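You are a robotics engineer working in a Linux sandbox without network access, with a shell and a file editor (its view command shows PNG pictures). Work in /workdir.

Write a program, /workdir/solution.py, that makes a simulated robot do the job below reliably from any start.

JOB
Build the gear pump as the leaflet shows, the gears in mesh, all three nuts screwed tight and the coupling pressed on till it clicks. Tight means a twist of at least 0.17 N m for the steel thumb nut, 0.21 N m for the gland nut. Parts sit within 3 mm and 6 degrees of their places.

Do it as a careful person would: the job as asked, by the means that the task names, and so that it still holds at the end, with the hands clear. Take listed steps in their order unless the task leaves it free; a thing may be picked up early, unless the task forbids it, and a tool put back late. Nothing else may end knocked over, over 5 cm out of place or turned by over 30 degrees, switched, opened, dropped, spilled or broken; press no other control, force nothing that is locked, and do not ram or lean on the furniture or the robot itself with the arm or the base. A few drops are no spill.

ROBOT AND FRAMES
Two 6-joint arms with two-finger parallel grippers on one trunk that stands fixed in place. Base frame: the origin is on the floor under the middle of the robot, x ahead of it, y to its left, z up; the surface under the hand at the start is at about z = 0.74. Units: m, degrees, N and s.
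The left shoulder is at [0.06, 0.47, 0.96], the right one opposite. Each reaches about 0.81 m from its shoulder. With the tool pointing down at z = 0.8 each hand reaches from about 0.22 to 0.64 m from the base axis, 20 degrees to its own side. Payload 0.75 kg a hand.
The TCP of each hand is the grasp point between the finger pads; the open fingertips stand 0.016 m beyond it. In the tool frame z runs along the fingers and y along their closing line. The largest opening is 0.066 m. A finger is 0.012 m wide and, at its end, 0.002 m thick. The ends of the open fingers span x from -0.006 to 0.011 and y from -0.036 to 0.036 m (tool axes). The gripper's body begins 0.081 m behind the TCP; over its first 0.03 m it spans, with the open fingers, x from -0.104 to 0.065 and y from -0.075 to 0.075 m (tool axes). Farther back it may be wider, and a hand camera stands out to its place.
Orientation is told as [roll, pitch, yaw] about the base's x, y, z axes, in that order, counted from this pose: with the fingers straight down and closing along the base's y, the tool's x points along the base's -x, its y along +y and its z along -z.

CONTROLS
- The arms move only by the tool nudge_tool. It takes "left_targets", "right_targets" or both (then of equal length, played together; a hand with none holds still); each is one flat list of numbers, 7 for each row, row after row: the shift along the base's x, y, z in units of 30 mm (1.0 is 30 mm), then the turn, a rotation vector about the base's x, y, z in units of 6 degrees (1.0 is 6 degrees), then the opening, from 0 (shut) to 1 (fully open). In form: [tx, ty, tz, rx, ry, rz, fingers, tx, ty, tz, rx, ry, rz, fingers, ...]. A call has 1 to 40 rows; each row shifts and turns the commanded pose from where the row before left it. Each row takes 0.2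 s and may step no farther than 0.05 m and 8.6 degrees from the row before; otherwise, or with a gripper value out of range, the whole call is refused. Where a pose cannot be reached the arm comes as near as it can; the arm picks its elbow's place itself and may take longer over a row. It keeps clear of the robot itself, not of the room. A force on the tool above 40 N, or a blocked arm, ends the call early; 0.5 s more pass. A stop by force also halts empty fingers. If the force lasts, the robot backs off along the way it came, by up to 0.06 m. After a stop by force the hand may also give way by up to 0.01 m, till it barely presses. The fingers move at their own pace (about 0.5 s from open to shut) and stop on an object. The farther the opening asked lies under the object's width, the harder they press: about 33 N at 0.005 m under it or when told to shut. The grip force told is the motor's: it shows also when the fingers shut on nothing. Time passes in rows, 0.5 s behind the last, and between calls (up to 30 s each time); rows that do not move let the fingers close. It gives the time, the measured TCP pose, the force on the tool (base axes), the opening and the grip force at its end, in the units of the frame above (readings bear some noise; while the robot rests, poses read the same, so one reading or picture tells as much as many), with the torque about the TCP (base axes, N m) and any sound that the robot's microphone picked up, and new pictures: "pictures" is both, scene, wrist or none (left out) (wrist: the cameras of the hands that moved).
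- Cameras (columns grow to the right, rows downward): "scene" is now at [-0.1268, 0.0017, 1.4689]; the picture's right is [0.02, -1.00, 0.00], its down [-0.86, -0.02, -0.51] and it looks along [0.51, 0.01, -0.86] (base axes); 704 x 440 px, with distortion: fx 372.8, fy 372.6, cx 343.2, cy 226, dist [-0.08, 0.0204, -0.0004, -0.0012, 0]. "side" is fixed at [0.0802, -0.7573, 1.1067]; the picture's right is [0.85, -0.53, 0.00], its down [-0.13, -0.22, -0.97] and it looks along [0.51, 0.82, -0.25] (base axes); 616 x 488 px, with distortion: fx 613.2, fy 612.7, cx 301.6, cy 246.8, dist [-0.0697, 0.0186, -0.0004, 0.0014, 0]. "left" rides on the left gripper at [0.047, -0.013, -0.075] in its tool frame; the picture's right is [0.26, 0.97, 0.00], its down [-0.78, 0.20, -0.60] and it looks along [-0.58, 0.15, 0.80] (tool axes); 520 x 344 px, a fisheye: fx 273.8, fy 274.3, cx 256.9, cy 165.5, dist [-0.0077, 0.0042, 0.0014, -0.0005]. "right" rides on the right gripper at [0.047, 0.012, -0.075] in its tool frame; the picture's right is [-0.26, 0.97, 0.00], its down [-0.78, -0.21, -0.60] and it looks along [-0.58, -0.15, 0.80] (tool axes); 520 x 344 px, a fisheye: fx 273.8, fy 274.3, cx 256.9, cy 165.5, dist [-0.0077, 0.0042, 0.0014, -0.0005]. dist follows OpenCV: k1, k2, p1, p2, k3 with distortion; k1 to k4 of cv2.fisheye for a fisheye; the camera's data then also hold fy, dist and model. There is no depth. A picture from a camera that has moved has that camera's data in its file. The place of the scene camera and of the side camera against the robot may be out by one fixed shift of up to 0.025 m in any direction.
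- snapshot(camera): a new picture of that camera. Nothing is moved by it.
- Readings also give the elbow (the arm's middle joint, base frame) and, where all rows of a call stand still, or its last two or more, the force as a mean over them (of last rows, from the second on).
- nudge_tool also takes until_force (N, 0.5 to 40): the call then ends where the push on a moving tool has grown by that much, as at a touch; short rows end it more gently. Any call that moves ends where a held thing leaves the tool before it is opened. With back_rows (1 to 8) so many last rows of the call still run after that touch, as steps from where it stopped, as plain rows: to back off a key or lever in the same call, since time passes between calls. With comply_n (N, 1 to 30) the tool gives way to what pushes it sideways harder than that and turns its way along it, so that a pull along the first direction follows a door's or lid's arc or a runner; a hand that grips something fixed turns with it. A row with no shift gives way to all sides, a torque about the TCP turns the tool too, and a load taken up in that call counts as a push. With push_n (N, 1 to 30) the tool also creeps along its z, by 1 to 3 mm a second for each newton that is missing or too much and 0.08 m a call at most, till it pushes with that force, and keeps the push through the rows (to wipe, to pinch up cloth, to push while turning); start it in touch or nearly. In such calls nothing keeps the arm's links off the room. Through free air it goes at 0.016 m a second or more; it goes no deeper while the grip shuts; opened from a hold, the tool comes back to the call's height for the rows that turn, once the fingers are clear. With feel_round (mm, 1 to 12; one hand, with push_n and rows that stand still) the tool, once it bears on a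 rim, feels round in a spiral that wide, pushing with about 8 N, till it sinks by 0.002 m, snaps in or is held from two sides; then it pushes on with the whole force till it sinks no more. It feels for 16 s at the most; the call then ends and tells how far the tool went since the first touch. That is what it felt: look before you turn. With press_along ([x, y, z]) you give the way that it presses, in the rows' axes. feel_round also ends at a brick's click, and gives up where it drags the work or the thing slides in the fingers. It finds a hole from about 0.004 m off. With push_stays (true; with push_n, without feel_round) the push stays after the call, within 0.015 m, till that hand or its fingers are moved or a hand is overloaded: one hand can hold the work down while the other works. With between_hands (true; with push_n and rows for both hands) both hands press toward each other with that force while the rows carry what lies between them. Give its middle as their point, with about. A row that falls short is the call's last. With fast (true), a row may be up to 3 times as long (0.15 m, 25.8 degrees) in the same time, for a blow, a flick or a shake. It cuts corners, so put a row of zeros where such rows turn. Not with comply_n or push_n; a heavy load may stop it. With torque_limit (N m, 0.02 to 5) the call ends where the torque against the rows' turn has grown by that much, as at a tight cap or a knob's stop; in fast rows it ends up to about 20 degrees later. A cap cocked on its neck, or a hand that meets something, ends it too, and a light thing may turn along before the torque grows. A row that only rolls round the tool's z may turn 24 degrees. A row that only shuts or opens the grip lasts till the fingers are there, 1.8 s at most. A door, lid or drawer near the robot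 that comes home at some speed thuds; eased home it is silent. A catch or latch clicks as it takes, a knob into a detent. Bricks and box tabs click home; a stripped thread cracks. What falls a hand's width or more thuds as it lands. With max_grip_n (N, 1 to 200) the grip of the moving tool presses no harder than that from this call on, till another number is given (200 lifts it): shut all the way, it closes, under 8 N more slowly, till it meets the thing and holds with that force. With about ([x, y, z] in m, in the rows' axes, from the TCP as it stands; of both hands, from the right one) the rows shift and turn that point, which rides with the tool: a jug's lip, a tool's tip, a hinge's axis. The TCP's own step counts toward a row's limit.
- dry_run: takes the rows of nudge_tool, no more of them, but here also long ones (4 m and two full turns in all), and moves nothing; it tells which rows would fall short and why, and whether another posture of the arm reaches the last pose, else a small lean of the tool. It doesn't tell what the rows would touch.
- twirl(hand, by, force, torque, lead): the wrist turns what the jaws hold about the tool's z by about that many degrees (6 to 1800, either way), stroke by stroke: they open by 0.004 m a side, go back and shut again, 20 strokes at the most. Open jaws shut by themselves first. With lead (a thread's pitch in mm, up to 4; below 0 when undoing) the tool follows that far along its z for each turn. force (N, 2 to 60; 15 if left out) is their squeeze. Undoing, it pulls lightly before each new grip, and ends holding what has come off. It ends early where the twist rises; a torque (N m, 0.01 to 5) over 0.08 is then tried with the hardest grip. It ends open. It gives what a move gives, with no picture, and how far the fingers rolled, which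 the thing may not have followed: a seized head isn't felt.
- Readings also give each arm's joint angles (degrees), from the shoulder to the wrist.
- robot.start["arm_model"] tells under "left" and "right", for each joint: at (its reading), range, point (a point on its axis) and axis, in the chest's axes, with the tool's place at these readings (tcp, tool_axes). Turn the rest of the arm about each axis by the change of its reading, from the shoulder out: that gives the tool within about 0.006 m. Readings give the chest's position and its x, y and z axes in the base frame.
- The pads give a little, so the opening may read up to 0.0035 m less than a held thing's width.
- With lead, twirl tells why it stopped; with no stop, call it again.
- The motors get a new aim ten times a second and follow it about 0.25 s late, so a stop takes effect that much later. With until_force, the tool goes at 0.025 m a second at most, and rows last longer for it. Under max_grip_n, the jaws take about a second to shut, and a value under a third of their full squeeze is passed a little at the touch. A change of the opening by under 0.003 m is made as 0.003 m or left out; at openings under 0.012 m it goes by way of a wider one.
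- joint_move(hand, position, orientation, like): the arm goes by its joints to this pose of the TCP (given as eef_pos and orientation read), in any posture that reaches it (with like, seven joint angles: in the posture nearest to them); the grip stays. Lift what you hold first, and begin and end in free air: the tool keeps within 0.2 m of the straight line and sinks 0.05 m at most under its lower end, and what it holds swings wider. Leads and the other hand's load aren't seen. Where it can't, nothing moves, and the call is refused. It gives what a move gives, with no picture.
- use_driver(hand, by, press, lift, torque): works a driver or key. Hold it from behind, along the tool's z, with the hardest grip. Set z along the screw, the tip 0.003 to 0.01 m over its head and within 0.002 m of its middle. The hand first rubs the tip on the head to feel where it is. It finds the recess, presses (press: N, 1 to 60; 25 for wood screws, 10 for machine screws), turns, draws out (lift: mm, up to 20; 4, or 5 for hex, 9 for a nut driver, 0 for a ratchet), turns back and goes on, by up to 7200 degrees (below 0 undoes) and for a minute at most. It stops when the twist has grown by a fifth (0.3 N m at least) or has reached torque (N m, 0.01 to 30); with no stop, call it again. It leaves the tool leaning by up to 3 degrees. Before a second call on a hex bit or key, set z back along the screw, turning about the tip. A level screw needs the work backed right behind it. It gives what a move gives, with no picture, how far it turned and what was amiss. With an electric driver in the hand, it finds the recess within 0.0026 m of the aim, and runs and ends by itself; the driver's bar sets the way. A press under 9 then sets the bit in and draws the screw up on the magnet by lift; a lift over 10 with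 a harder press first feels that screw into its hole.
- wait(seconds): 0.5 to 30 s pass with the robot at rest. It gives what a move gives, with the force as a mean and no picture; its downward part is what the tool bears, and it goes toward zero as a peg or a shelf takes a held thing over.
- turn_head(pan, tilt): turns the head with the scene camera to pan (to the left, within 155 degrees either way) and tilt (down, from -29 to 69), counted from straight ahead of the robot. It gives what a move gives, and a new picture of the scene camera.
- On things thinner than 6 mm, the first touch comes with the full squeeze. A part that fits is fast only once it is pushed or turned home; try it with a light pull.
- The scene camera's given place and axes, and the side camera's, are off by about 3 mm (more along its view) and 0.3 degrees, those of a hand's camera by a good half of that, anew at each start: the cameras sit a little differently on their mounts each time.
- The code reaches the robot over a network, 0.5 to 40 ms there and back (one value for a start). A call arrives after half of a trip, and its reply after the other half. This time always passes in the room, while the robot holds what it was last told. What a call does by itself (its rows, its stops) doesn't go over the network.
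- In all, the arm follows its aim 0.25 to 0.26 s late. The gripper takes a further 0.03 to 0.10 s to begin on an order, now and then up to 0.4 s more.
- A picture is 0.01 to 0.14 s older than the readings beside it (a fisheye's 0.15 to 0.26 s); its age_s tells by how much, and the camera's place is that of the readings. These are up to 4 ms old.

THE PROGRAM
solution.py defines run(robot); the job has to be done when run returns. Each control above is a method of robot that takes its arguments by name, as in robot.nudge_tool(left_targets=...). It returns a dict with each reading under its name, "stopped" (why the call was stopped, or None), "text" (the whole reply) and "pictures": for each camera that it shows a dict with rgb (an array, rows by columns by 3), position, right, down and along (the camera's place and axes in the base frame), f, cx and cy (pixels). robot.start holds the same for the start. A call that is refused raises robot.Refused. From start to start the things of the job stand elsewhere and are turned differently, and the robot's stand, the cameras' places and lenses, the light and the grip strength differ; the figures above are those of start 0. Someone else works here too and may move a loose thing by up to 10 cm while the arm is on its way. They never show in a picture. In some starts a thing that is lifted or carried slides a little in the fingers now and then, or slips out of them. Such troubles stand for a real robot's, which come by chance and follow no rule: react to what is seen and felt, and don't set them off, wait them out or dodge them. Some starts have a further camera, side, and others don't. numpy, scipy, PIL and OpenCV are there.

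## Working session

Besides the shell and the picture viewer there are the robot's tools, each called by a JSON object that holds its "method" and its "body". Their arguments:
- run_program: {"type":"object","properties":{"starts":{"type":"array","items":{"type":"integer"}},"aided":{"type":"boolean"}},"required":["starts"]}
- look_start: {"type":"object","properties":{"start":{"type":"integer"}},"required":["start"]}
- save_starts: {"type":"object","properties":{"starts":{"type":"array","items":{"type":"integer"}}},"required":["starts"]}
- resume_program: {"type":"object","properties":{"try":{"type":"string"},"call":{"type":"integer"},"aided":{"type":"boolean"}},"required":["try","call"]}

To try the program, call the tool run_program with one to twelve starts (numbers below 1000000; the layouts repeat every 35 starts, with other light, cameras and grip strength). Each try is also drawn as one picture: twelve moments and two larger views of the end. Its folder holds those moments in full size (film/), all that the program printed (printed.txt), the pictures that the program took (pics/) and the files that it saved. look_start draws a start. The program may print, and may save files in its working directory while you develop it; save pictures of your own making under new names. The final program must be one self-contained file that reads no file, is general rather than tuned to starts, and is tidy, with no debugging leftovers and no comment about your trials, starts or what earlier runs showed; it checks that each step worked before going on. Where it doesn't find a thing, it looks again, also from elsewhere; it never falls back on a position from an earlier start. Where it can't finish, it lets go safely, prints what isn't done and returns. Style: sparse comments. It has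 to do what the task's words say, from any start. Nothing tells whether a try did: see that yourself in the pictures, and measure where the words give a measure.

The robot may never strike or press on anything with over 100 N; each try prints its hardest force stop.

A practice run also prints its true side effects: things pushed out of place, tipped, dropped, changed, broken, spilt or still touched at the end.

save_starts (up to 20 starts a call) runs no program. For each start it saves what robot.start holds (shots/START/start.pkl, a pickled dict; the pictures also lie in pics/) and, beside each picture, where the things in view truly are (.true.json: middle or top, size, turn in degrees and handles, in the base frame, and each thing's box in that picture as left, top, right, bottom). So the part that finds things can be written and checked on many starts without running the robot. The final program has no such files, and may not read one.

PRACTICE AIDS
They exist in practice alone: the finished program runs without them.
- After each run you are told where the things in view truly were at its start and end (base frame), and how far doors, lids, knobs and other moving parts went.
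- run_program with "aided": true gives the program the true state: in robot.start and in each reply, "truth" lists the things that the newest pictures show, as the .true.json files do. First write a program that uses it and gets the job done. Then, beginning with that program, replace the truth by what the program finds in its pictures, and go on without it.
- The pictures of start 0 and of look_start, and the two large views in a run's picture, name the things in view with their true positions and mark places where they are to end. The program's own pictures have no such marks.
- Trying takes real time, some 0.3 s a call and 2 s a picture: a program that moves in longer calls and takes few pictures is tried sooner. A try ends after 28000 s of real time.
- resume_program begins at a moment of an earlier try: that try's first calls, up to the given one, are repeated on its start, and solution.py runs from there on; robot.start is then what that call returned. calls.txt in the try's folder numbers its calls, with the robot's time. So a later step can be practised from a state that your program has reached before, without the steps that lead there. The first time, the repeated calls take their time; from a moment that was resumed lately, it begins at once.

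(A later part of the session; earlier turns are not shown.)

```bash
cd /workdir && cat src/a_geom.py src/b_vision.py src/c_models.py
```

```text
"""Builds the gear pump with two soft arms, steering each hand by its own camera."""
import functools
import re

import cv2
import numpy as np
from scipy import ndimage
from scipy.spatial import ConvexHull, cKDTree
from scipy.spatial.transform import Rotation

MM = 1e-3
DEG = np.pi / 180
DOWN = np.diag([-1.0, 1.0, -1.0])
UP = np.array([0.0, 0.0, 1.0])
TABLE = 0.74


# ---------------------------------------------------------------- geometry

def rot(vector):
    return cv2.Rodrigues(np.asarray(vector, float))[0]


def rotvec(matrix):
    return Rotation.from_matrix(matrix).as_rotvec()


def frame(p=(0, 0, 0), R=np.eye(3)):
    T = np.eye(4)
    T[:3, :3], T[:3, 3] = R, p
    return T


def inv(T):
    return frame(-T[:3, :3].T @ T[:3, 3], T[:3, :3].T)


def apply(T, points):
    return np.asarray(points) @ T[:3, :3].T + T[:3, 3]


def step(v):
    return frame(v[:3], rot(v[3:]))


def unstep(T):
    return np.r_[T[:3, 3], rotvec(T[:3, :3])]


def adjoint(T):
    """Carries a small step in frame T over to T's parent frame."""
    R = T[:3, :3]
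    return np.block([[R, np.cross(T[:3, 3], R.T).T], [np.zeros((3, 3)), R]])


def upright(p, yaw=0.0):
    return frame(p, rot(UP * yaw))


def shifted(T, d):
    return frame(T[:3, 3] + d, T[:3, :3])


def yaw_of(T):
    return np.arctan2(T[1, 0] - T[0, 1], T[0, 0] + T[1, 1])


def tilt_of(T):
    return np.arccos(np.clip(T[2, 2], -1, 1))


def wrap(angle, period=2 * np.pi):
    return (angle + period / 2) % period - period / 2


def unit(v):
    return v / (np.linalg.norm(v, axis=-1, keepdims=True) + 1e-12)


def spread(*sigma):
    """Covariance of a pose from its sigmas: three in mm, three in degrees."""
    return np.diag((np.array(sigma, float) * np.repeat([MM, DEG], 3)) ** 2)


def turned(T, point, vector):
    return frame(point, rot(vector)) @ frame(-point) @ T


def heading_of(tool):
    return np.arctan2(-tool[0, 1], tool[1, 1])


def bearing(d):
    return np.arctan2(d[1], d[0])


def leaning(p, heading, lean):
    """Tool pose with level jaws, its fingers leaning from straight down toward heading."""
    return frame(p, rot(UP * heading) @ rot([0, -lean, 0]) @ DOWN)


# ---------------------------------------------------------------- pictures

class View:
    """One picture with its lens model."""

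    def __init__(self, picture):
        self.rgb = np.asarray(picture["rgb"], np.float32)
        self.focal = np.array([picture["f"], picture.get("fy", picture["f"])])
        self.centre = np.array([picture["cx"], picture["cy"]])
        self.dist = np.r_[np.asarray(picture.get("dist", []), float), np.zeros(5)]
        self.fisheye = picture.get("model") == "fisheye"
        u, _, v = np.linalg.svd(np.array([picture[k] for k in ("right", "down", "along")], float).T)
        self.pose = frame(picture["position"], u @ v)
        self.free = np.zeros(self.rgb.shape[:2], np.uint8)
        self.free[3:-3, 3:-3] = 1
        soft = np.sqrt(cv2.GaussianBlur(self.rgb, (0, 0), 0.7) + 8)
        soft *= 10 / np.percentile(soft, 75, axis=(0, 1))
        self.dx = cv2.Scharr(soft.astype(np.float32), -1, 1, 0) / 32
        self.dy = cv2.Scharr(soft.astype(np.float32), -1, 0, 1) / 32
        self.noise = float(np.median(np.abs(self.dx))) * 1.5 + 0.005

    def project(self, X):
        d = self.dist
        if self.fisheye:
            r = np.hypot(X[..., 0], X[..., 1]) + 1e-12
            a = np.arctan2(r, X[..., 2])
            xy = X[..., :2] * (a * np.polyval([*d[3::-1], 1], a * a) / r)[..., None]
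        else:
            xy = X[..., :2] / np.maximum(X[..., 2:], 1e-3)
            xy = xy + self._radial(xy)
        return xy * self.focal + self.centre

    def _radial(self, xy):
        d, x, y = self.dist, xy[..., 0], xy[..., 1]
        r2 = np.minimum(x * x + y * y, 3.0)
        k = r2 * (d[0] + r2 * (d[1] + r2 * d[4]))
        return np.stack([x * k + 2 * d[2] * x * y + d[3] * (r2 + 2 * x * x),
                         y * k + 2 * d[3] * x * y + d[2] * (r2 + 2 * y * y)], -1)

    def rays(self, uv):
        bent = (np.asarray(uv, float) - self.centre) / self.focal
        if self.fisheye:
            r = np.linalg.norm(bent, axis=-1, keepdims=True) + 1e-12
            a = r
            for _ in range(5):
                a = r / np.polyval([*self.dist[3::-1], 1], a * a)
            return np.concatenate([bent / r * np.sin(a), np.cos(a)], -1)
        xy = bent
        for _ in range(10):
            xy = bent - self._radial(xy)
        return unit(np.concatenate([xy, np.ones_like(xy[..., :1])], -1))

    def pixels(self, points):
        return self.project(apply(inv(self.pose), points))

    def on_level(self, uv, z):
        ray = self.rays(uv) @ self.pose[:3, :3].T
        return self.pose[:3, 3] + ray * (z - self.pose[2, 3]) / np.minimum(ray[..., 2:], -1e-3)

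    def sample(self, image, uv, mode=cv2.INTER_LINEAR):
        uv = np.asarray(uv, np.float32)
        flat = uv.reshape(-1, uv.shape[-2], 2) if uv.ndim > 2 else uv[None]
        out = cv2.remap(image, flat[..., 0], flat[..., 1], mode)
        return out.reshape(uv.shape[:-1] + image.shape[2:])

    def is_free(self, uv):
        return self.sample(self.free, uv, cv2.INTER_NEAREST) > 0

    def cover(self, X, margin=3):
        """Marks the picture of the convex hull of X (camera axes) as hidden."""
        i, j = np.triu_indices(len(X), 1)
        t = np.linspace(0, 1, 7)[:, None, None]
        X = (X[i] * t + X[j] * (1 - t)).reshape(-1, 3)
        hull = cv2.convexHull(np.round(self.project(X[X[:, 2] > 0])).astype(np.int32))
        cv2.fillConvexPoly(self.free, hull, 0)
        cv2.polylines(self.free, [hull], True, 0, 2 * margin)

    def contrast(self, uv, normal, sign):
        """Edge strength across normal; sign says whether the far side is brighter (0: either)."""
        g = (self.sample(self.dx, uv, cv2.INTER_CUBIC) * normal[..., :1]
             + self.sample(self.dy, uv, cv2.INTER_CUBIC) * normal[..., 1:])
        return np.where(g.sum(-1) * sign < 0, 0, np.linalg.norm(g, axis=-1)) * self.is_free(uv)


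# ---------------------------------------------------------------- shapes and their fit

def circle(x, y, r, n=40):
    a = np.arange(n) * 2 * np.pi / n
    return np.stack([x + r * np.cos(a), y + r * np.sin(a)], 1)


class Shape:
    """Edges and convex blocks of a thing, given in mm; outlines run anticlockwise."""

    def __init__(self):
        self.edges = np.zeros((0, 8))
        self.blocks = []
        self.cloud = np.zeros((0, 3))

    def line(self, points, sign=0, weight=1.0, closed=True, gap=1.0):
        points = np.asarray(points, float)
        if closed:
            points = np.vstack([points, points[:1]])
        along = np.r_[0, np.cumsum(np.linalg.norm(np.diff(points, axis=0), axis=1))]
        n = max(3, int(along[-1] / gap))
        s = (np.arange(n) + 0.5) * along[-1] / n
        k = np.searchsorted(along, s) - 1
        tangent = unit(points[k + 1] - points[k])
        at = points[k] + tangent * (s - along[k])[:, None]
        self.edges = np.vstack([self.edges, np.c_[at * MM, tangent, np.full(n, sign), np.full(n, weight)]])
        return self

    def rim(self, outline, z, sign=0, weight=1.0):
        return self.line(np.c_[outline, np.full(len(outline), z)], sign, weight)

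    def block(self, outline, z0, z1, top=1.0, foot=1.0, side=1.0):
        for z, weight in ((z1, top), (z0, foot)):
            if weight:
                self.rim(outline, z, weight=weight)
        outline = outline * MM
        run = np.roll(outline, -1, 0) - outline
        normal = unit(np.c_[run[:, 1], -run[:, 0]])
        planes = np.vstack([np.c_[normal, np.zeros(len(run)), (normal * outline).sum(1)],
                            [0, 0, 1, z1 * MM], [0, 0, -1, -z0 * MM]])
        self.blocks.append((outline, planes, z0 * MM, z1 * MM, side))
        grid = np.mgrid[tuple(slice(a, b, 4 * MM) for a, b in zip(outline.min(0), outline.max(0)))].reshape(2, -1).T
        top = grid[(grid @ normal.T < planes[:-2, 3]).all(1)]
        wall = np.vstack([p + np.outer(np.arange(0, 1, min(1, 3 * MM / np.linalg.norm(d))), d) for p, d in zip(outline, run)])
        wall = wall[::max(1, int(2 * MM * len(wall) / np.linalg.norm(run, axis=1).sum()))]
        self.cloud = np.vstack([self.cloud, np.c_[top, np.full(len(top), z1 * MM)]]
                               + [np.c_[wall, np.full(len(wall), z * MM)] for z in np.arange(z1, z0, -4.0)])
        return self

    def outline_from(self, eye):
        """All edges, with the blocks' upright silhouettes as they are seen from eye."""
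        rows = [self.edges]
        for outline, planes, z0, z1, side in self.blocks:
            facing = planes[:-2, :3] @ eye > planes[:-2, 3]
            for k in np.nonzero(facing != np.roll(facing, 1))[0] if side else ():
                z = np.arange(z0 + MM, z1 - 0.9 * MM, MM)
                rows.append(np.array([[*outline[k], h, 0, 0, 1, 0, side] for h in z]).reshape(-1, 8))
        return np.vstack(rows)

    def hides(self, eye, points):
        hidden = np.zeros(len(points), bool)
        for _, planes, *_ in self.blocks:
            start = planes[:, :3] @ eye - planes[:, 3] + 0.15 * MM
            rate = (points - eye) @ planes[:, :3].T
            t = -start / np.where(np.abs(rate) < 1e-12, 1e-12, rate)
            enter = np.where(rate < 0, t, 0).max(1)
            hidden |= enter < np.minimum(np.where(rate >= 0, t, 1).min(1), 1)
        return hidden


class Outline:
    """The visible edge points of some placed shapes, in the frame that is being fitted."""

    def __init__(self, view, T, things, screens=(), spacing=2.5):
        eye = inv(T)[:3, 3]
        rows = []
        for shape, place in things:
            e = shape.outline_from(apply(inv(place), eye))
            rows.append(np.c_[apply(place, e[:, :3]), e[:, 3:6] @ place[:3, :3].T, e[:, 6:]])
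        e = np.vstack(rows)
        X = apply(T, e[:, :3])
        uv = view.project(X)
        run = view.project(apply(T, e[:, :3] + e[:, 3:6] * MM)) - uv
        length = np.linalg.norm(run, axis=1)
        keep = view.is_free(uv) & (X[:, 2] > 0.01)
        keep &= np.diff(np.floor(np.cumsum(np.minimum(length / spacing, 1))), prepend=0) > 0
        for shape, place in [*things, *screens]:
            k = np.nonzero(keep)[0]
            keep[k] = ~shape.hides(apply(inv(place), eye), apply(inv(place), e[k, :3]))
        self.points, self.sign, self.weight = e[keep, :3], e[keep, 6], e[keep, 7]
        self.uv, self.tangent = uv[keep], unit(run[keep])
        self.normal = np.c_[-self.tangent[:, 1], self.tangent[:, 0]]

    def __len__(self):
        return len(self.points)

    def slopes(self, view, T):
        """Picture motion of each point for a small step of the frame."""
        moved = [view.project(apply(T @ step(d), self.points)) for d in np.eye(6) * 1e-5]
        return (np.stack(moved, -1) - self.uv[..., None]) / 1e-5

    def match(self, view, reach):
        """Offset along the normal to the likeliest edge within reach pixels, and its quality."""
        s = np.arange(-reach - 1, reach + 1.01, 0.5)
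        uv = self.uv[:, None] + s[:, None] * self.normal[:, None]
        g = np.mean([view.contrast(uv + t * self.tangent[:, None], self.normal[:, None], self.sign[:, None])
                     for t in (-1.0, 0.0, 1.0)], 0)
        a, b, c = g[:, :-2], g[:, 1:-1], g[:, 2:]
        quality = b * b / (b * b + (5 * view.noise) ** 2) * ((b > a) & (b >= c) & (np.minimum(a, c) > 0))
        k = (quality * b ** 0.3 * np.exp(-(s[1:-1] / reach) ** 2)).argmax(1)
        i = np.arange(len(k))
        a, b, c = a[i, k], b[i, k], c[i, k]
        return s[1:-1][k] + 0.25 * (a - c) / np.minimum(a - 2 * b + c, -1e-9), quality[i, k]

    def shifts(self, view, reach, count):
        """The picture shifts at which the outline lies best on edges."""
        s = np.arange(-reach, reach + 0.1, 1.0)
        grid = np.stack(np.meshgrid(s, s), -1).reshape(-1, 2)
        k = np.unique(np.linspace(0, len(self) - 1, 250).astype(int))
        g = view.contrast(self.uv[k, None] + grid, self.normal[k, None], self.sign[k, None])
        score = (self.weight[k] @ (g / (g + 8 * view.noise))).reshape(len(s), len(s))
        score = cv2.GaussianBlur(score, (0, 0), 0.8)
        peaks = np.nonzero((score == ndimage.maximum_filter(score, 5)).ravel())[0]
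        return grid[peaks[np.argsort(-score.ravel()[peaks])[:count]]]


class Fit:
    """A fitted pose; info is what the picture tells of it, support the share of edges found."""

    def __init__(self, pose, info=np.zeros((6, 6)), support=0.0, count=0.0, strain=0.0):
        self.pose, self.info, self.support, self.count, self.strain = pose, info, support, count, strain


def fit(view, guess, cov, things, screens=(), search=0, tries=3, reach=4.0):
    """Fits the pose (world axes) of placed shapes; cov is the doubt about guess in its own axes."""
    T0 = inv(view.pose) @ guess
    prior = np.linalg.inv(cov + np.eye(6) * 1e-12)

    def outline(T):
        back = inv(view.pose @ T)
        return Outline(view, T, things, [(shape, back @ place) for shape, place in screens])

    def settle(T):
        for r in (reach, reach, (reach + 2) / 2, 2.0, 1.5, 1.5):
            o = outline(T)
            if len(o) < 8:
                return Fit(guess)
            offset, quality = o.match(view, r)
            J = np.einsum("ni,nij->nj", o.normal, o.slopes(view, T))
            off, d = unstep(inv(T0) @ T), np.zeros(6)
            for width in (r, r / 2, r / 3, r / 3):
                w = o.weight * quality / (1 + ((offset - J @ d) / width) ** 2) ** 2
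                info = (J.T * w) @ J / 0.8 ** 2
                d = np.linalg.solve(info + prior, (J.T * w) @ offset / 0.8 ** 2 - prior @ off)
            T = T @ step(d)
        found = (o.weight * quality) @ (np.abs(offset - J @ d) < 0.8)
        return Fit(view.pose @ T, info, found / o.weight.sum(), found, (off + d) @ prior @ (off + d))

    starts = [T0]
    o = outline(T0)
    if search and len(o) >= 8:
        J = o.slopes(view, T0).reshape(-1, 6)
        gain = np.linalg.solve(J.T @ J * 10 / len(o) + prior, J.T * 10 / len(o))
        starts += [T0 @ step(gain @ np.tile(s, len(o))) for s in o.shifts(view, search, tries)]
    return max((settle(T) for T in starts), key=lambda f: f.count * f.support - 0.5 * f.strain)



# ---------------------------------------------------------------- the things, in mm

def rectangle(x0, x1, y0, y1):
    return np.array([[x0, y0], [x1, y0], [x1, y1], [x0, y1]], float)


def lozenge(extra=0.0):
    half, flat, end, radius = 28 + extra, 26.95, 54.0, 13 + extra
    d = np.array([half, flat - end])
    a = np.arctan2(d[1], d[0]) + np.arccos(radius / np.linalg.norm(d))
    t = np.linspace(a, np.pi - a, 14)
    side = np.vstack([[half, flat], np.c_[radius * np.cos(t), end + radius * np.sin(t)], [-half, flat]])
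    return np.vstack([side, -side])


BORE, DOWEL, STUD = (0.0, 12.5), (14.0, 36.0), (0.0, 54.0)
BODY_TOP, STUD_TOP, CASE_TOP, COVER_TOP = 42.0, 80.0, 58.0, 68.0
HERE = np.eye(4)


def jig_shape():
    s = Shape().block(rectangle(-51.64, 51.64, -91.59, 91.59), 1.2, 10.9, top=0.6)
    s.rim(rectangle(-48.71, -37.99, 16.28, 67.36), 10.9, -1, 0.5)
    s.block(lozenge(0.14), 10.9, BODY_TOP, foot=0, side=0.3).block(rectangle(-52, 52, -8, 8), 17, 33, 0, 0, 0)
    for b in (-1, 1):
        for a in (-1, 1):
            s.rim(circle(a * 40, b * 80, 5.11), 15.3, -1, 0.5)
        s.rim(circle(0, b * BORE[1], 7.86), BODY_TOP, 1, 1.5)
        s.rim(circle(DOWEL[0], b * DOWEL[1], 3.56), BODY_TOP, 1, 1.5)
        s.block(circle(0, b * STUD[1], 3, 24), BODY_TOP, STUD_TOP - 1.4, top=0.3, foot=0, side=0.3)
    return s


def plate_shape(height):
    s = Shape().block(lozenge(), 0, height, foot=0.5, side=0.3)
    for b in (-1, 1):
        s.rim(circle(0, b * STUD[1], 3.25), height, 1, 2).rim(circle(DOWEL[0], b * DOWEL[1], 4.0), height, 1, 2)
    return s


def case_shape():
    s, a = plate_shape(16), np.linspace(-0.45, np.pi + 0.45, 30)
    for b in (-1, 1):
        s.line(np.c_[b * 15.35 * np.cos(a), b * (BORE[1] + 15.35 * np.sin(a)), np.full(30, 16)], 0, 0.7, False)
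    return s


def cover_shape():
    s = plate_shape(9.8).block(circle(0, -BORE[1], 7.5), 9.8, 18.9, foot=0.2, side=0.2)
    return s.block(circle(0, BORE[1], 11.0), 9.8, 23.2, foot=0.2, side=0.2).rim(circle(0, BORE[1], 7.85), 23.2, 1, 0.7)


def gear_shape(length):
    s = Shape().block(circle(0, 0, 9.4, 10), 11, 26, 0, 0, 0)
    for k in range(10):
        tooth = np.array([[9.4, -1.8], [12, -1.7], [14.9, -0.3], [14.9, 0.3], [12, 1.7], [9.4, 1.8]])
        tooth = tooth @ rot(UP * k * np.pi / 5)[:2, :2].T
        s.block(tooth, 11, 26, 0, 0, 0.7)
        for z in (11, 26):
            s.line(np.c_[tooth, np.full(6, z)], 0, 0.7, False)
    s.block(circle(0, 0, 4, 24), 1, 11, 0, 0.5, 0.5)
    return s.block(circle(0, 0, 4, 24), 26, length - 1, 0, 0, 0.5).rim(circle(0, 0, 2.85), length, 0, 0.5)


JIG, CASE, COVER, DRIVE, IDLER = jig_shape(), case_shape(), cover_shape(), gear_shape(82), gear_shape(43.5)
RACK = Shape().block(rectangle(-20.2, 20.2, -105.5, 105.5), 0, 15.2, foot=0.3, side=0.3)
BUSH = Shape().block(circle(0, 0, 7.74), 1.1, 13.6).rim(circle(0, 0, 3.95), 13.5, 1, 0.3)
SEAL = Shape().block(circle(0, 0, 7.26), 0.5, 14).rim(circle(0, 0, 4.1), 14, 1, 0.7)
PIN = Shape().block(circle(0, 0, 3.9, 24), 1, 36, 0, 0.5, 1).rim(circle(0, 0, 2.6), 37, 0, 0.5)
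NUT = Shape().block(circle(0, 0, 11), 10, 19.6, 0, 0.4, 0.3).block(circle(0, 0, 7.5), 0, 10, 0, 0.4, 0.3)
NUT.rim(circle(0, 0, 10.45), 20).rim(circle(0, 0, 3.1), 19.7, 1, 1.5)
GLAND = Shape().block(circle(0, 0, 14.9), 0, 19.5, top=0).rim(circle(0, 0, 14.54), 20).rim(circle(0, 0, 4.5), 19.6, 1)
COUPLING = Shape().block(circle(0, 0, 12.2), 0, 24)
COUPLING.rim(circle(0, 0, 12.2), 14.47, -1, 0.5).rim(circle(0, 0, 12.2), 12.25, 1, 0.5)

FINGER_EDGES = [[(8.72, 2.28, 15.92), (16.08, 17.07, -20), 0.12, 0.9], [(-0.94, 0, 15.78), (8.57, 0.09, 15.83), 0.2, 0.8],
                [(-13.59, 3.4, -20), (-0.93, 0, 15.78), 0.0, 0.9]]
FINGER_HULLS = [np.array([[8.7, 0, 16], [8.7, 2.3, 16], [-0.9, 0, 16], [-0.9, 2.3, 16],
                          [22, 29, -48], [22, 5, -48], [-28, 7, -60], [-28, 30, -60]]),
                np.array([[x, y, z] for y in (5, 33)
                          for x, z in ((20, -43), (27, -45), (31, -52), (29, -60), (25, -72), (-24, -72), (-28, -55))])]


def finger_shape(width):
    s = Shape()
    for side in (-1, 1):
        for a, b, t0, t1 in FINGER_EDGES:
            ends = np.array([np.add(a, t * np.subtract(b, a)) for t in (t0, t1)])
            s.line(((ends + [0, width / MM / 2, 0]) * [1, side, 1])[::side], -1, closed=False, gap=0.5)
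    return s


def finger_hulls(width):
    return [(hull * MM + [0, width / 2, 0]) * [1, side, 1] for hull in FINGER_HULLS for side in (-1, 1)]


def box(xs, ys, zs):
    return np.array([[x, y, z] for x in xs for y in ys for z in zs]) * MM


HAND_HULLS = [box((-104, 65), (-75, 75), (-81, -150)), box((35, 60), (-25, 25), (-65, -90))]
TIP = np.array([8.7, 0.0, 16.0]) * MM
```

```bash
cd /workdir && cat src/c_survey.py src/d_chain.py src/e_arm.py
```

```text
# ---------------------------------------------------------------- finding things by their colour

# Against the table: log brightness, log red over green, log blue over green; then their spreads.
TINTS = {"table": (-0.08, 0.0, 0.0, 0.25, 0.03, 0.035), "grey": (-0.2, -0.03, 0.115, 0.42, 0.04, 0.045),
         "black": (-1.55, 0.0, 0.03, 0.4, 0.13, 0.15), "green": (-0.9, -0.75, -0.3, 0.45, 0.3, 0.2),
         "orange": (-0.6, 0.7, -0.75, 0.45, 0.2, 0.3), "brass": (-0.75, 0.22, -0.62, 0.45, 0.1, 0.24),
         "blue": (-0.9, -0.55, 0.75, 0.45, 0.3, 0.3)}


class Survey:
    """A picture laid flat on the table, each place rated by its colour."""

    CELL = 1.5 * MM
    AXES = np.arange(0.18, 0.86, CELL), np.arange(-0.56, 0.6, CELL)

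    def __init__(self, view):
        self.view, self.level = view, TABLE + 8 * MM
        self.grid = np.stack(np.meshgrid(*self.AXES, indexing="ij"), -1)
        local = apply(inv(view.pose), np.dstack([self.grid, np.full(self.grid.shape[:2], self.level)]))
        self.uv = np.where(local[..., 2:] > 0.01, view.project(local), -1)
        self.seen = view.is_free(self.uv)
        rgb = np.maximum(view.sample(cv2.GaussianBlur(view.rgb, (0, 0), 0.7), self.uv), 0)
        colour = np.log(rgb + 2) @ np.array([[1 / 3, 1, 0], [1 / 3, -1, -1], [1 / 3, 0, 1]], np.float32)
        near = self.seen & (np.abs(self.grid - [0.45, 0]) < [0.2, 0.42]).all(-1)
        usual = ground = np.median(colour[near], 0) if near.any() else np.zeros(3, np.float32)
        for limit in ([0.5, 0.06, 0.06], [0.25, 0.05, 0.05], [0.15, 0.04, 0.04]):
            bare = (self.seen & (np.abs(colour - ground) < limit).all(-1)).astype(np.float32)[..., None]
            total, weight = (cv2.blur(cv2.blur(a, (31, 31)), (31, 31)) for a in (colour * bare, bare))
            ground = (total + 0.01 * usual) / (weight[..., None] + 0.01)
        odds = np.array([np.exp(-0.5 * (((colour - ground - t[:3]) / t[3:]) ** 2).sum(-1)) for t in TINTS.values()])
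        self.share = dict(zip(TINTS, (odds / (odds.sum(0) + 1e-3) * self.seen).astype(np.float32)))

    def outline(self, shape, pose, corner, size, grow=0):
        """What a placed shape covers of a patch of the flat picture."""
        mask, eye = np.zeros(size, np.uint8), self.view.pose[:3, 3]
        for ring, _, z0, z1, _ in shape.blocks:
            X = apply(pose, np.vstack([np.c_[ring, np.full(len(ring), z)] for z in (z0, z1)]))
            xy = eye[:2] + (X - eye)[:, :2] * (eye[2] - self.level) / np.maximum(eye[2] - X[:, 2:], 0.01)
            cv2.fillConvexPoly(mask, cv2.convexHull(np.int32((xy - corner)[:, ::-1] / self.CELL * 8)), 1, shift=3)
        return ndimage.binary_dilation(mask, iterations=grow) if grow else mask > 0

    def explained(self, known):
        mask = np.zeros(self.seen.shape, bool)
        for shape, pose in known:
            mask |= self.outline(shape, pose, self.grid[0, 0], mask.shape)
        return ndimage.binary_dilation(mask, iterations=2)

    def search(self, shape, tints, rests, known=(), near=None, reach=np.inf):
        """The likeliest places of a shape that lies in one of the poses rests, as (score, pose), best first."""
        taken = self.explained(known)
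        like = sum(self.share[tint] for tint in tints) * ~taken
        ground = np.where(taken | ~self.seen, np.float32(1), self.share["table"])
        middle = np.array([0.45, 0.0]) if near is None else near[:2]
        half = int((np.linalg.norm(shape.cloud, axis=1).max() + 0.02) / self.CELL)
        scores = []
        for rest in rests:
            patch = shape, shifted(rest, [*middle, TABLE]), middle - half * self.CELL, (2 * half + 1,) * 2
            inside, ring = self.outline(*patch), self.outline(*patch, 6) & ~self.outline(*patch, 3)
            filled, apart = (cv2.filter2D(a, -1, b / b.sum()) for a, b in ((like, inside), (ground, ring)))
            scores.append(filled * apart ** 3)
        best = np.max(scores, 0) * (np.linalg.norm(self.grid - middle, axis=-1) < reach)
        found = []
        for _ in range(4):
            k = np.unravel_index(best.argmax(), best.shape)
            found.append((best[k], shifted(rests[np.argmax([s[k] for s in scores])], [*self.grid[k], TABLE])))
            best *= ~self.outline(shape, found[-1][1], self.grid[0, 0], best.shape, 4)
        return found

    def board(self, known):
        """Points of the biggest thing that rises behind the work, taken as a wall that leans back a little."""
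        other = self.seen & (self.share["table"] < 0.3) & (self.grid[..., 0] > 0.4) & ~self.explained(known)
        labels, n = ndimage.label(ndimage.binary_opening(ndimage.binary_closing(other, iterations=2), iterations=5))
        region = labels == 1 + np.argmax(np.bincount(labels.ravel(), minlength=2)[1:])
        foot = np.array([self.grid[column.argmax(), k] for k, column in enumerate(region.T) if k % 4 == 0 and column.any()])
        return np.array([[x + 0.2 * z, y, TABLE + z] for x, y in foot for z in np.arange(0, 0.27, 0.01)]).reshape(-1, 3)


# ---------------------------------------------------------------- kinematics

class Chain:
    """An arm's six joints, with the errors between its read and its true pose as a Kalman state."""

    JOINTS = [0, 1, 3, 4, 5, 6]
    ERRORS = np.r_[np.array([1.0, 1.2, 1.2, 3, 3, 3.5]) * DEG, 0.4 * DEG, 0.4 * DEG,
                   [12 * MM] * 3, 0.4 * DEG, 0.4 * DEG, 1.0 * DEG, [0.7 * MM] * 3, [0.15 * DEG] * 3]

    def __init__(self, start, side):
        model = start["arm_model"][side]
        chest = frame(start["chest position"], np.array(start["chest axes"]).T)
        self.zero = np.array(model["at"])[self.JOINTS] * DEG
        self.limits = np.array(model["range"])[self.JOINTS] * DEG
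        self.points = apply(chest, np.array(model["point"])[self.JOINTS])
        self.axes = unit(np.array(model["axis"])[self.JOINTS] @ chest[:3, :3].T)
        u, _, v = np.linalg.svd(np.array(model["tool_axes"]).T)
        self.tool = chest @ frame(model["tcp"], u @ v)
        self.shoulder = self.points[1]
        self.error = np.zeros(len(self.ERRORS))
        self.cov = np.diag(self.ERRORS ** 2)

    def links(self, q):
        """The tool's pose as the motors read it, and each joint's axis and place."""
        R, p, axes, points = np.eye(3), np.zeros(3), np.zeros((6, 3)), np.zeros((6, 3))
        for j, angle in enumerate(q - self.zero):
            axes[j], points[j] = R @ self.axes[j], R @ self.points[j] + p
            R = R @ rot(self.axes[j] * angle)
            p = points[j] - R @ self.points[j]
        return frame(p, R) @ self.tool, axes, points

    def read(self, q):
        return self.links(q)[0]

    def forward(self, q):
        """The read pose and its Jacobian."""
        T, axes, points = self.links(q)
        return T, np.vstack([np.cross(axes, T[:3, 3] - points).T, axes.T])

    def load(self, q):
        """The arm's weight about each joint, as a lever in metres."""
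        T, axes, points = self.links(q)
        masses = [(0.75, points[2], 2), (1.1, apply(T, [0, 0, -0.2]), 3), (1.0, apply(T, [0, 0, -0.12]), 5)]
        return sum(m * np.cross(axes, at - points)[:, 2] * (np.arange(6) < n) for m, at, n in masses)

    def lever(self, q, point):
        T, axes, points = self.links(q)
        return np.cross(axes, apply(T, point) - points)[:, 2]

    def true(self, q, error=None):
        e = self.error if error is None else error
        lever = self.forward(q)[1][2, 1:3] / 0.5
        T = self.read(q + e[:6] + np.r_[0, e[6:8] * lever, 0, 0, 0])
        return frame(self.shoulder) @ step(e[8:14]) @ frame(-self.shoulder) @ T @ step(e[14:])

    def solve(self, goal, q, pose=None, damping=1e-7):
        """Joint angles near q that give the goal, or None."""
        q = np.array(q, float)
        for _ in range(40):
            T, J = self.forward(q)
            T = pose(q) if pose else T
            miss = np.r_[goal[:3, 3] - T[:3, 3], rotvec(goal[:3, :3] @ T[:3, :3].T)]
            if np.abs(miss).max() < (2e-5 if pose else 1e-7):
                return q
            d = np.linalg.solve(J.T @ J + damping * np.eye(6), J.T @ miss)
            q += d * min(1, 0.4 / np.abs(d).max())
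        return q if np.abs(miss).max() < 1e-3 else None

    def angles(self, reply, side):
        """Joint angles that agree best with both rounded readings, of the joints and of the tool."""
        q = np.array(reply[side + "_joint angles"])[self.JOINTS] * DEG
        R = Rotation.from_euler("xyz", reply[side + "_orientation"], degrees=True).as_matrix() @ DOWN
        T, J = self.forward(q)
        weight = np.repeat([0.04 * DEG / (0.05 * MM), 1], 3)
        miss = np.r_[reply[side + "_eef_pos"] - T[:3, 3], rotvec(R @ T[:3, :3].T)] * weight
        return q + np.linalg.lstsq(np.vstack([J * weight[:, None], np.eye(6)]), np.r_[miss, np.zeros(6)], rcond=None)[0]

    def stretch(self, pose):
        """Distance from the shoulder to the wrist."""
        return np.linalg.norm(apply(pose, [0, 0, -0.2]) - self.shoulder)

    def posture(self, goal):
        """The joint angles for a true pose, with the wrist bent the usual way, or None."""
        toward = apply(goal, [0, 0, -0.2]) - self.shoulder
        seed = np.r_[np.arctan2(toward[1], toward[0]) * self.axes[0, 2], 0.6, 1.3, 0.1, 0.6, 0.0]
        q = self.solve(goal, seed, self.true)
        if q is not None and wrap(q[4]) < 0:
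            q = self.solve(goal, np.r_[q[:3], q[3] + np.pi, -q[4], q[5] + np.pi], self.true)
        return None if q is None else wrap(q)

    def doubt(self, q, place):
        """How a place seen from the hand moves with each error, and its covariance."""
        back, seen = inv(place), inv(self.true(q)) @ place
        H = np.transpose([unstep(back @ self.true(q, self.error + d) @ seen) for d in np.eye(len(self.error)) * 1e-5]) / 1e-5
        return H, H @ self.cov @ H.T

    def learn(self, q, place, found):
        """Corrects the errors by a fit of something whose place is known."""
        self.cov[14:, 14:] += spread(0.1, 0.1, 0.1, 0.03, 0.03, 0.03)
        seen, before = inv(self.true(q)) @ found.pose, self.error
        for _ in range(2):
            H, cov = self.doubt(q, place)
            miss = unstep(inv(place) @ self.true(q) @ seen) - H @ (self.error - before)
            cov += spread(0.15, 0.15, 0.15, 0.1, 0.1, 0.05)
            gain = self.cov @ H.T @ np.linalg.solve(np.eye(6) + found.info @ cov, found.info)
            self.error = before - gain @ miss
        self.cov = self.cov - gain @ H @ self.cov
        self.cov = (self.cov + self.cov.T) / 2


# ---------------------------------------------------------------- the arms

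HEAVY = 2.0


class Trouble(Exception):
    """A step didn't work."""


class Slipped(Trouble):
    """The fingers have lost what they held."""


class Arm:
    """Moves one soft arm to true poses: each joint is led by as much as weight and friction hold it back."""

    OPEN = 0.066
    DROOP = np.array([0, 1.0, 0.73, 7.4, 3.7, 0]) * DEG
    PLAY = np.array([0.11, 0.21, 0.3, 0.1, 0.15, 0.1]) * DEG
    PLAY_BY_LOAD = np.array([0, 0.51, 0, 0, 0, 0]) * DEG
    GIVE = np.array([0, 0.28, 0.17, 0.3, 0.4, 5.0]) * DEG

    def __init__(self, robot, side):
        self.robot, self.side = robot, side
        self.chain = Chain(robot.start, side)
        self.trim = np.zeros(12)
        self.trim_cov = np.diag(np.array([0.02, 0.08, 0.08, 0.06, 0.06, 0.03, 0.03, 0.1, 0.08, 0.05, 0.05, 0.05]) * DEG) ** 2
        self.opening, self.span, self.parked, self.clicked = self.OPEN, 0.0, False, False
        self.weight, self.push, self.centre, self.bare = 0.0, 0.0, np.zeros(3), None
        self.note(robot.start)
        self.aim, self.lost = self.q + self.band(self.q)[0], True
        picture = robot.start["pictures"][side]
        self.lens = inv(self.chain.read(self.q)) @ View(picture).pose
        self.lens_doubt = spread(1.2, 1.2, 2, 0.12, 0.12, 0.12)
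        self.find_lens(picture)

    def note(self, reply):
        self.reply = reply
        self.q = self.chain.angles(reply, self.side)
        self.pose = self.chain.true(self.q)
        self.width = reply[self.side + "_grip_width"]
        self.force = np.array(reply.get(self.side + "_mean force", reply[self.side + "_wrist_force"]))
        self.twist = reply[self.side + "_moment"][2]
        self.clicked |= bool(re.search(r"heard:.*(snap|click)", reply.get("text", "")))

    def find_lens(self, picture):
        """Finds how the camera sits on the hand from the edges of the fingers."""
        view, A = View(picture), adjoint(self.lens)
        view.pose = self.lens
        found = fit(view, HERE, A @ self.lens_doubt @ A.T, [(finger_shape(self.width), HERE)], search=12, reach=5)
        if found.support > 0.7:
            self.lens = inv(found.pose) @ self.lens
            self.lens_doubt = np.linalg.inv(np.linalg.inv(self.lens_doubt) + A.T @ found.info @ A)

    def look(self):
        self.drive([], still=1, pictures="wrist")
        view = View(self.reply["pictures"][self.side])
        view.pose = self.pose @ self.lens
        for hull in finger_hulls(self.width):
            view.cover(apply(inv(self.lens), hull))
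        return view

    def band(self, q):
        """Middle and half width of the range of leads within which each joint stays put."""
        load = self.chain.load(q)
        cargo = self.GIVE * (self.weight - self.push) * self.chain.lever(q, self.centre)
        return (self.DROOP * load + cargo + self.trim[:6],
                self.PLAY + self.PLAY_BY_LOAD * np.abs(load + cargo / DEG * 0.6) + self.trim[6:])

    def carry(self, weight, centre=np.zeros(3)):
        """Tells of a load in the hand; what is learnt under a heavy one is forgotten with it."""
        if self.weight > HEAVY:
            self.trim, self.trim_cov, self.chain.error, self.chain.cov = self.bare
        if weight > HEAVY:
            self.bare = [a.copy() for a in (self.trim, self.trim_cov, self.chain.error, self.chain.cov)]
            self.chain.cov[14:, 14:] += spread(0.4, 0.4, 0.4, 0.1, 0.1, 0.1)
        self.weight, self.push, self.centre = weight, 0.0, centre
        self.pose = self.chain.true(self.q)

    def learn_band(self, ways):
        k = np.nonzero(ways)[0]
        middle, half = self.band(self.q)
        back = np.linalg.pinv(self.chain.forward(self.q)[1])[k]
        noise = back @ spread(0.6, 0.6, 0.6, 0.23, 0.23, 0.23) @ back.T + np.eye(len(k)) * (0.06 * DEG) ** 2
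        H = np.c_[np.eye(6), np.diag(ways)][k]
        self.trim_cov[:6, :6] += np.eye(6) * (0.015 * DEG) ** 2
        self.trim_cov += np.diag(np.array([0, 2, 1, 1, 1, 2, 0, 0, 0, 0, 0, 0]) * 0.01 * DEG * self.weight) ** 2
        miss, cov = (self.aim - self.q - middle - half * ways)[k], H @ self.trim_cov @ H.T + noise
        if len(k) and miss @ np.linalg.solve(cov, miss) < 25:
            gain = self.trim_cov @ H.T @ np.linalg.inv(cov)
            self.trim += gain @ miss
            self.trim_cov -= gain @ H @ self.trim_cov
        elif len(k):
            self.trim_cov[k, k] += (0.3 * miss) ** 2

    def drive(self, aims, still=0, **options):
        """Sends commanded joint angles as rows."""
        rows, last = [], self.chain.read(self.aim)
        for aim in aims:
            T = self.chain.read(aim)
            row = np.r_[(T[:3, 3] - last[:3, 3]) / 0.03, rotvec(T[:3, :3] @ last[:3, :3].T) / (6 * DEG)]
            n = int(max(np.linalg.norm(row[:3]) / 1.6, np.linalg.norm(row[3:]) / 1.4)) + 1
            rows += [row / n] * n
            last, self.aim = T, aim
        rows += [np.zeros(6)] * still
        for k in range(0, len(rows), 40):
            flat = [round(float(v), 5) for row in rows[k:k + 40] for v in (*row, self.opening / self.OPEN)]
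            self.note(self.robot.nudge_tool(**{self.side + "_targets": flat}, **options))
            stopped = self.reply["stopped"] or ("is now the" in self.reply["text"] and "out of reach")
            if stopped:
                self.jump(self.q)
            if self.width < self.span - 4 * MM:
                raise Slipped(f"the {self.side} hand holds nothing")
            if stopped:
                raise Trouble(stopped)

    def track(self, path, free=True, **options):
        """Follows a path of joint angles, taking up each joint's friction ahead of its motion."""
        at, aims, least = self.q, [], 0.06 * DEG
        ways = np.zeros(6)
        for k, q in enumerate(path):
            ahead = path[min(k + 2, len(path) - 1)] - at
            ways = np.where(np.abs(ahead) > least, np.sign(ahead), ways)
            middle, half = self.band(q)
            if k == 0 and np.abs(self.q + middle + half * ways - self.aim).max() > 0.5 * DEG:
                aims.append(self.q + middle + 0.8 * half * ways)
            aims.append(q + middle + half * ways)
            at = q
        before = self.q
        self.drive(aims, **options)
        if free:
            self.learn_band(ways * (ways * (self.q - before) > 0.1 * DEG))

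    def follow(self, poses, **options):
        path = [self.q]
        for pose in poses:
            path.append(self.chain.solve(pose, path[-1], self.chain.true))
            if path[-1] is None:
                raise Trouble(f"the {self.side} arm can't reach a pose")
        self.track(path[1:], **options)

    def line(self, goal, pace=0.015, **options):
        """A straight way, pace metres a row."""
        start = self.pose
        shift, turn = goal[:3, 3] - start[:3, 3], rotvec(goal[:3, :3] @ start[:3, :3].T)
        n = int(max(np.linalg.norm(shift) / pace, np.linalg.norm(turn) / (7 * DEG))) + 1
        self.follow([frame(start[:3, 3] + shift * t, rot(turn * t) @ start[:3, :3])
                     for t in np.arange(1, n + 1) / n], **options)

    def rise(self, height, pace=0.005, back=0.0):
        self.line(shifted(self.pose, UP * height - self.pose[:3, 2] * back), pace)

    def descend(self, goal, gain=0.6, pace=0.004):
        """Goes on down to goal's height, mending part of the sideways miss."""
        self.slide((goal[:3, 3] - self.pose[:3, 3]) * [gain, gain, 1], pace)

    def slide(self, shift, pace=0.002, **options):
        """Shifts the commanded pose as it is."""
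        n, start = int(np.linalg.norm(shift) / pace) + 1, self.chain.read(self.aim)
        aims = [self.aim]
        for k in range(n):
            aims.append(self.chain.solve(shifted(start, np.multiply(shift, (k + 1) / n)), aims[-1]))
            if aims[-1] is None:
                raise Trouble(f"the {self.side} arm can't reach a pose")
        self.drive(aims[1:], **options)

    def jump(self, q):
        """Goes by the joints; this also makes the commanded pose known again."""
        middle, half = self.band(q)
        self.aim = q + middle + half * np.sign(q - self.q) * (np.abs(q - self.q) > 0.1 * DEG)
        T = self.chain.read(self.aim)
        try:
            self.note(self.robot.joint_move(
                hand=self.side, position=T[:3, 3].tolist(), like=np.insert(self.aim / DEG, 2, 0).tolist(),
                orientation=Rotation.from_matrix(T[:3, :3] @ DOWN).as_euler("xyz", degrees=True).tolist()))
            self.lost = bool(self.reply["stopped"])
        except self.robot.Refused:
            self.lost = True
        if self.lost:
            self.aim = self.q.copy()

    def open(self, width):
        self.opening, self.span = min(width, self.OPEN), 0.0
        self.drive([], still=1)

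    def shut(self, span):
        """Shuts on something that wide, and from then on checks that it is still there."""
        self.opening, self.span = 0.0, span
        self.drive([], still=1)
        if self.width > span + 4 * MM:
            raise Slipped(f"the {self.side} hand has caught something else")
```

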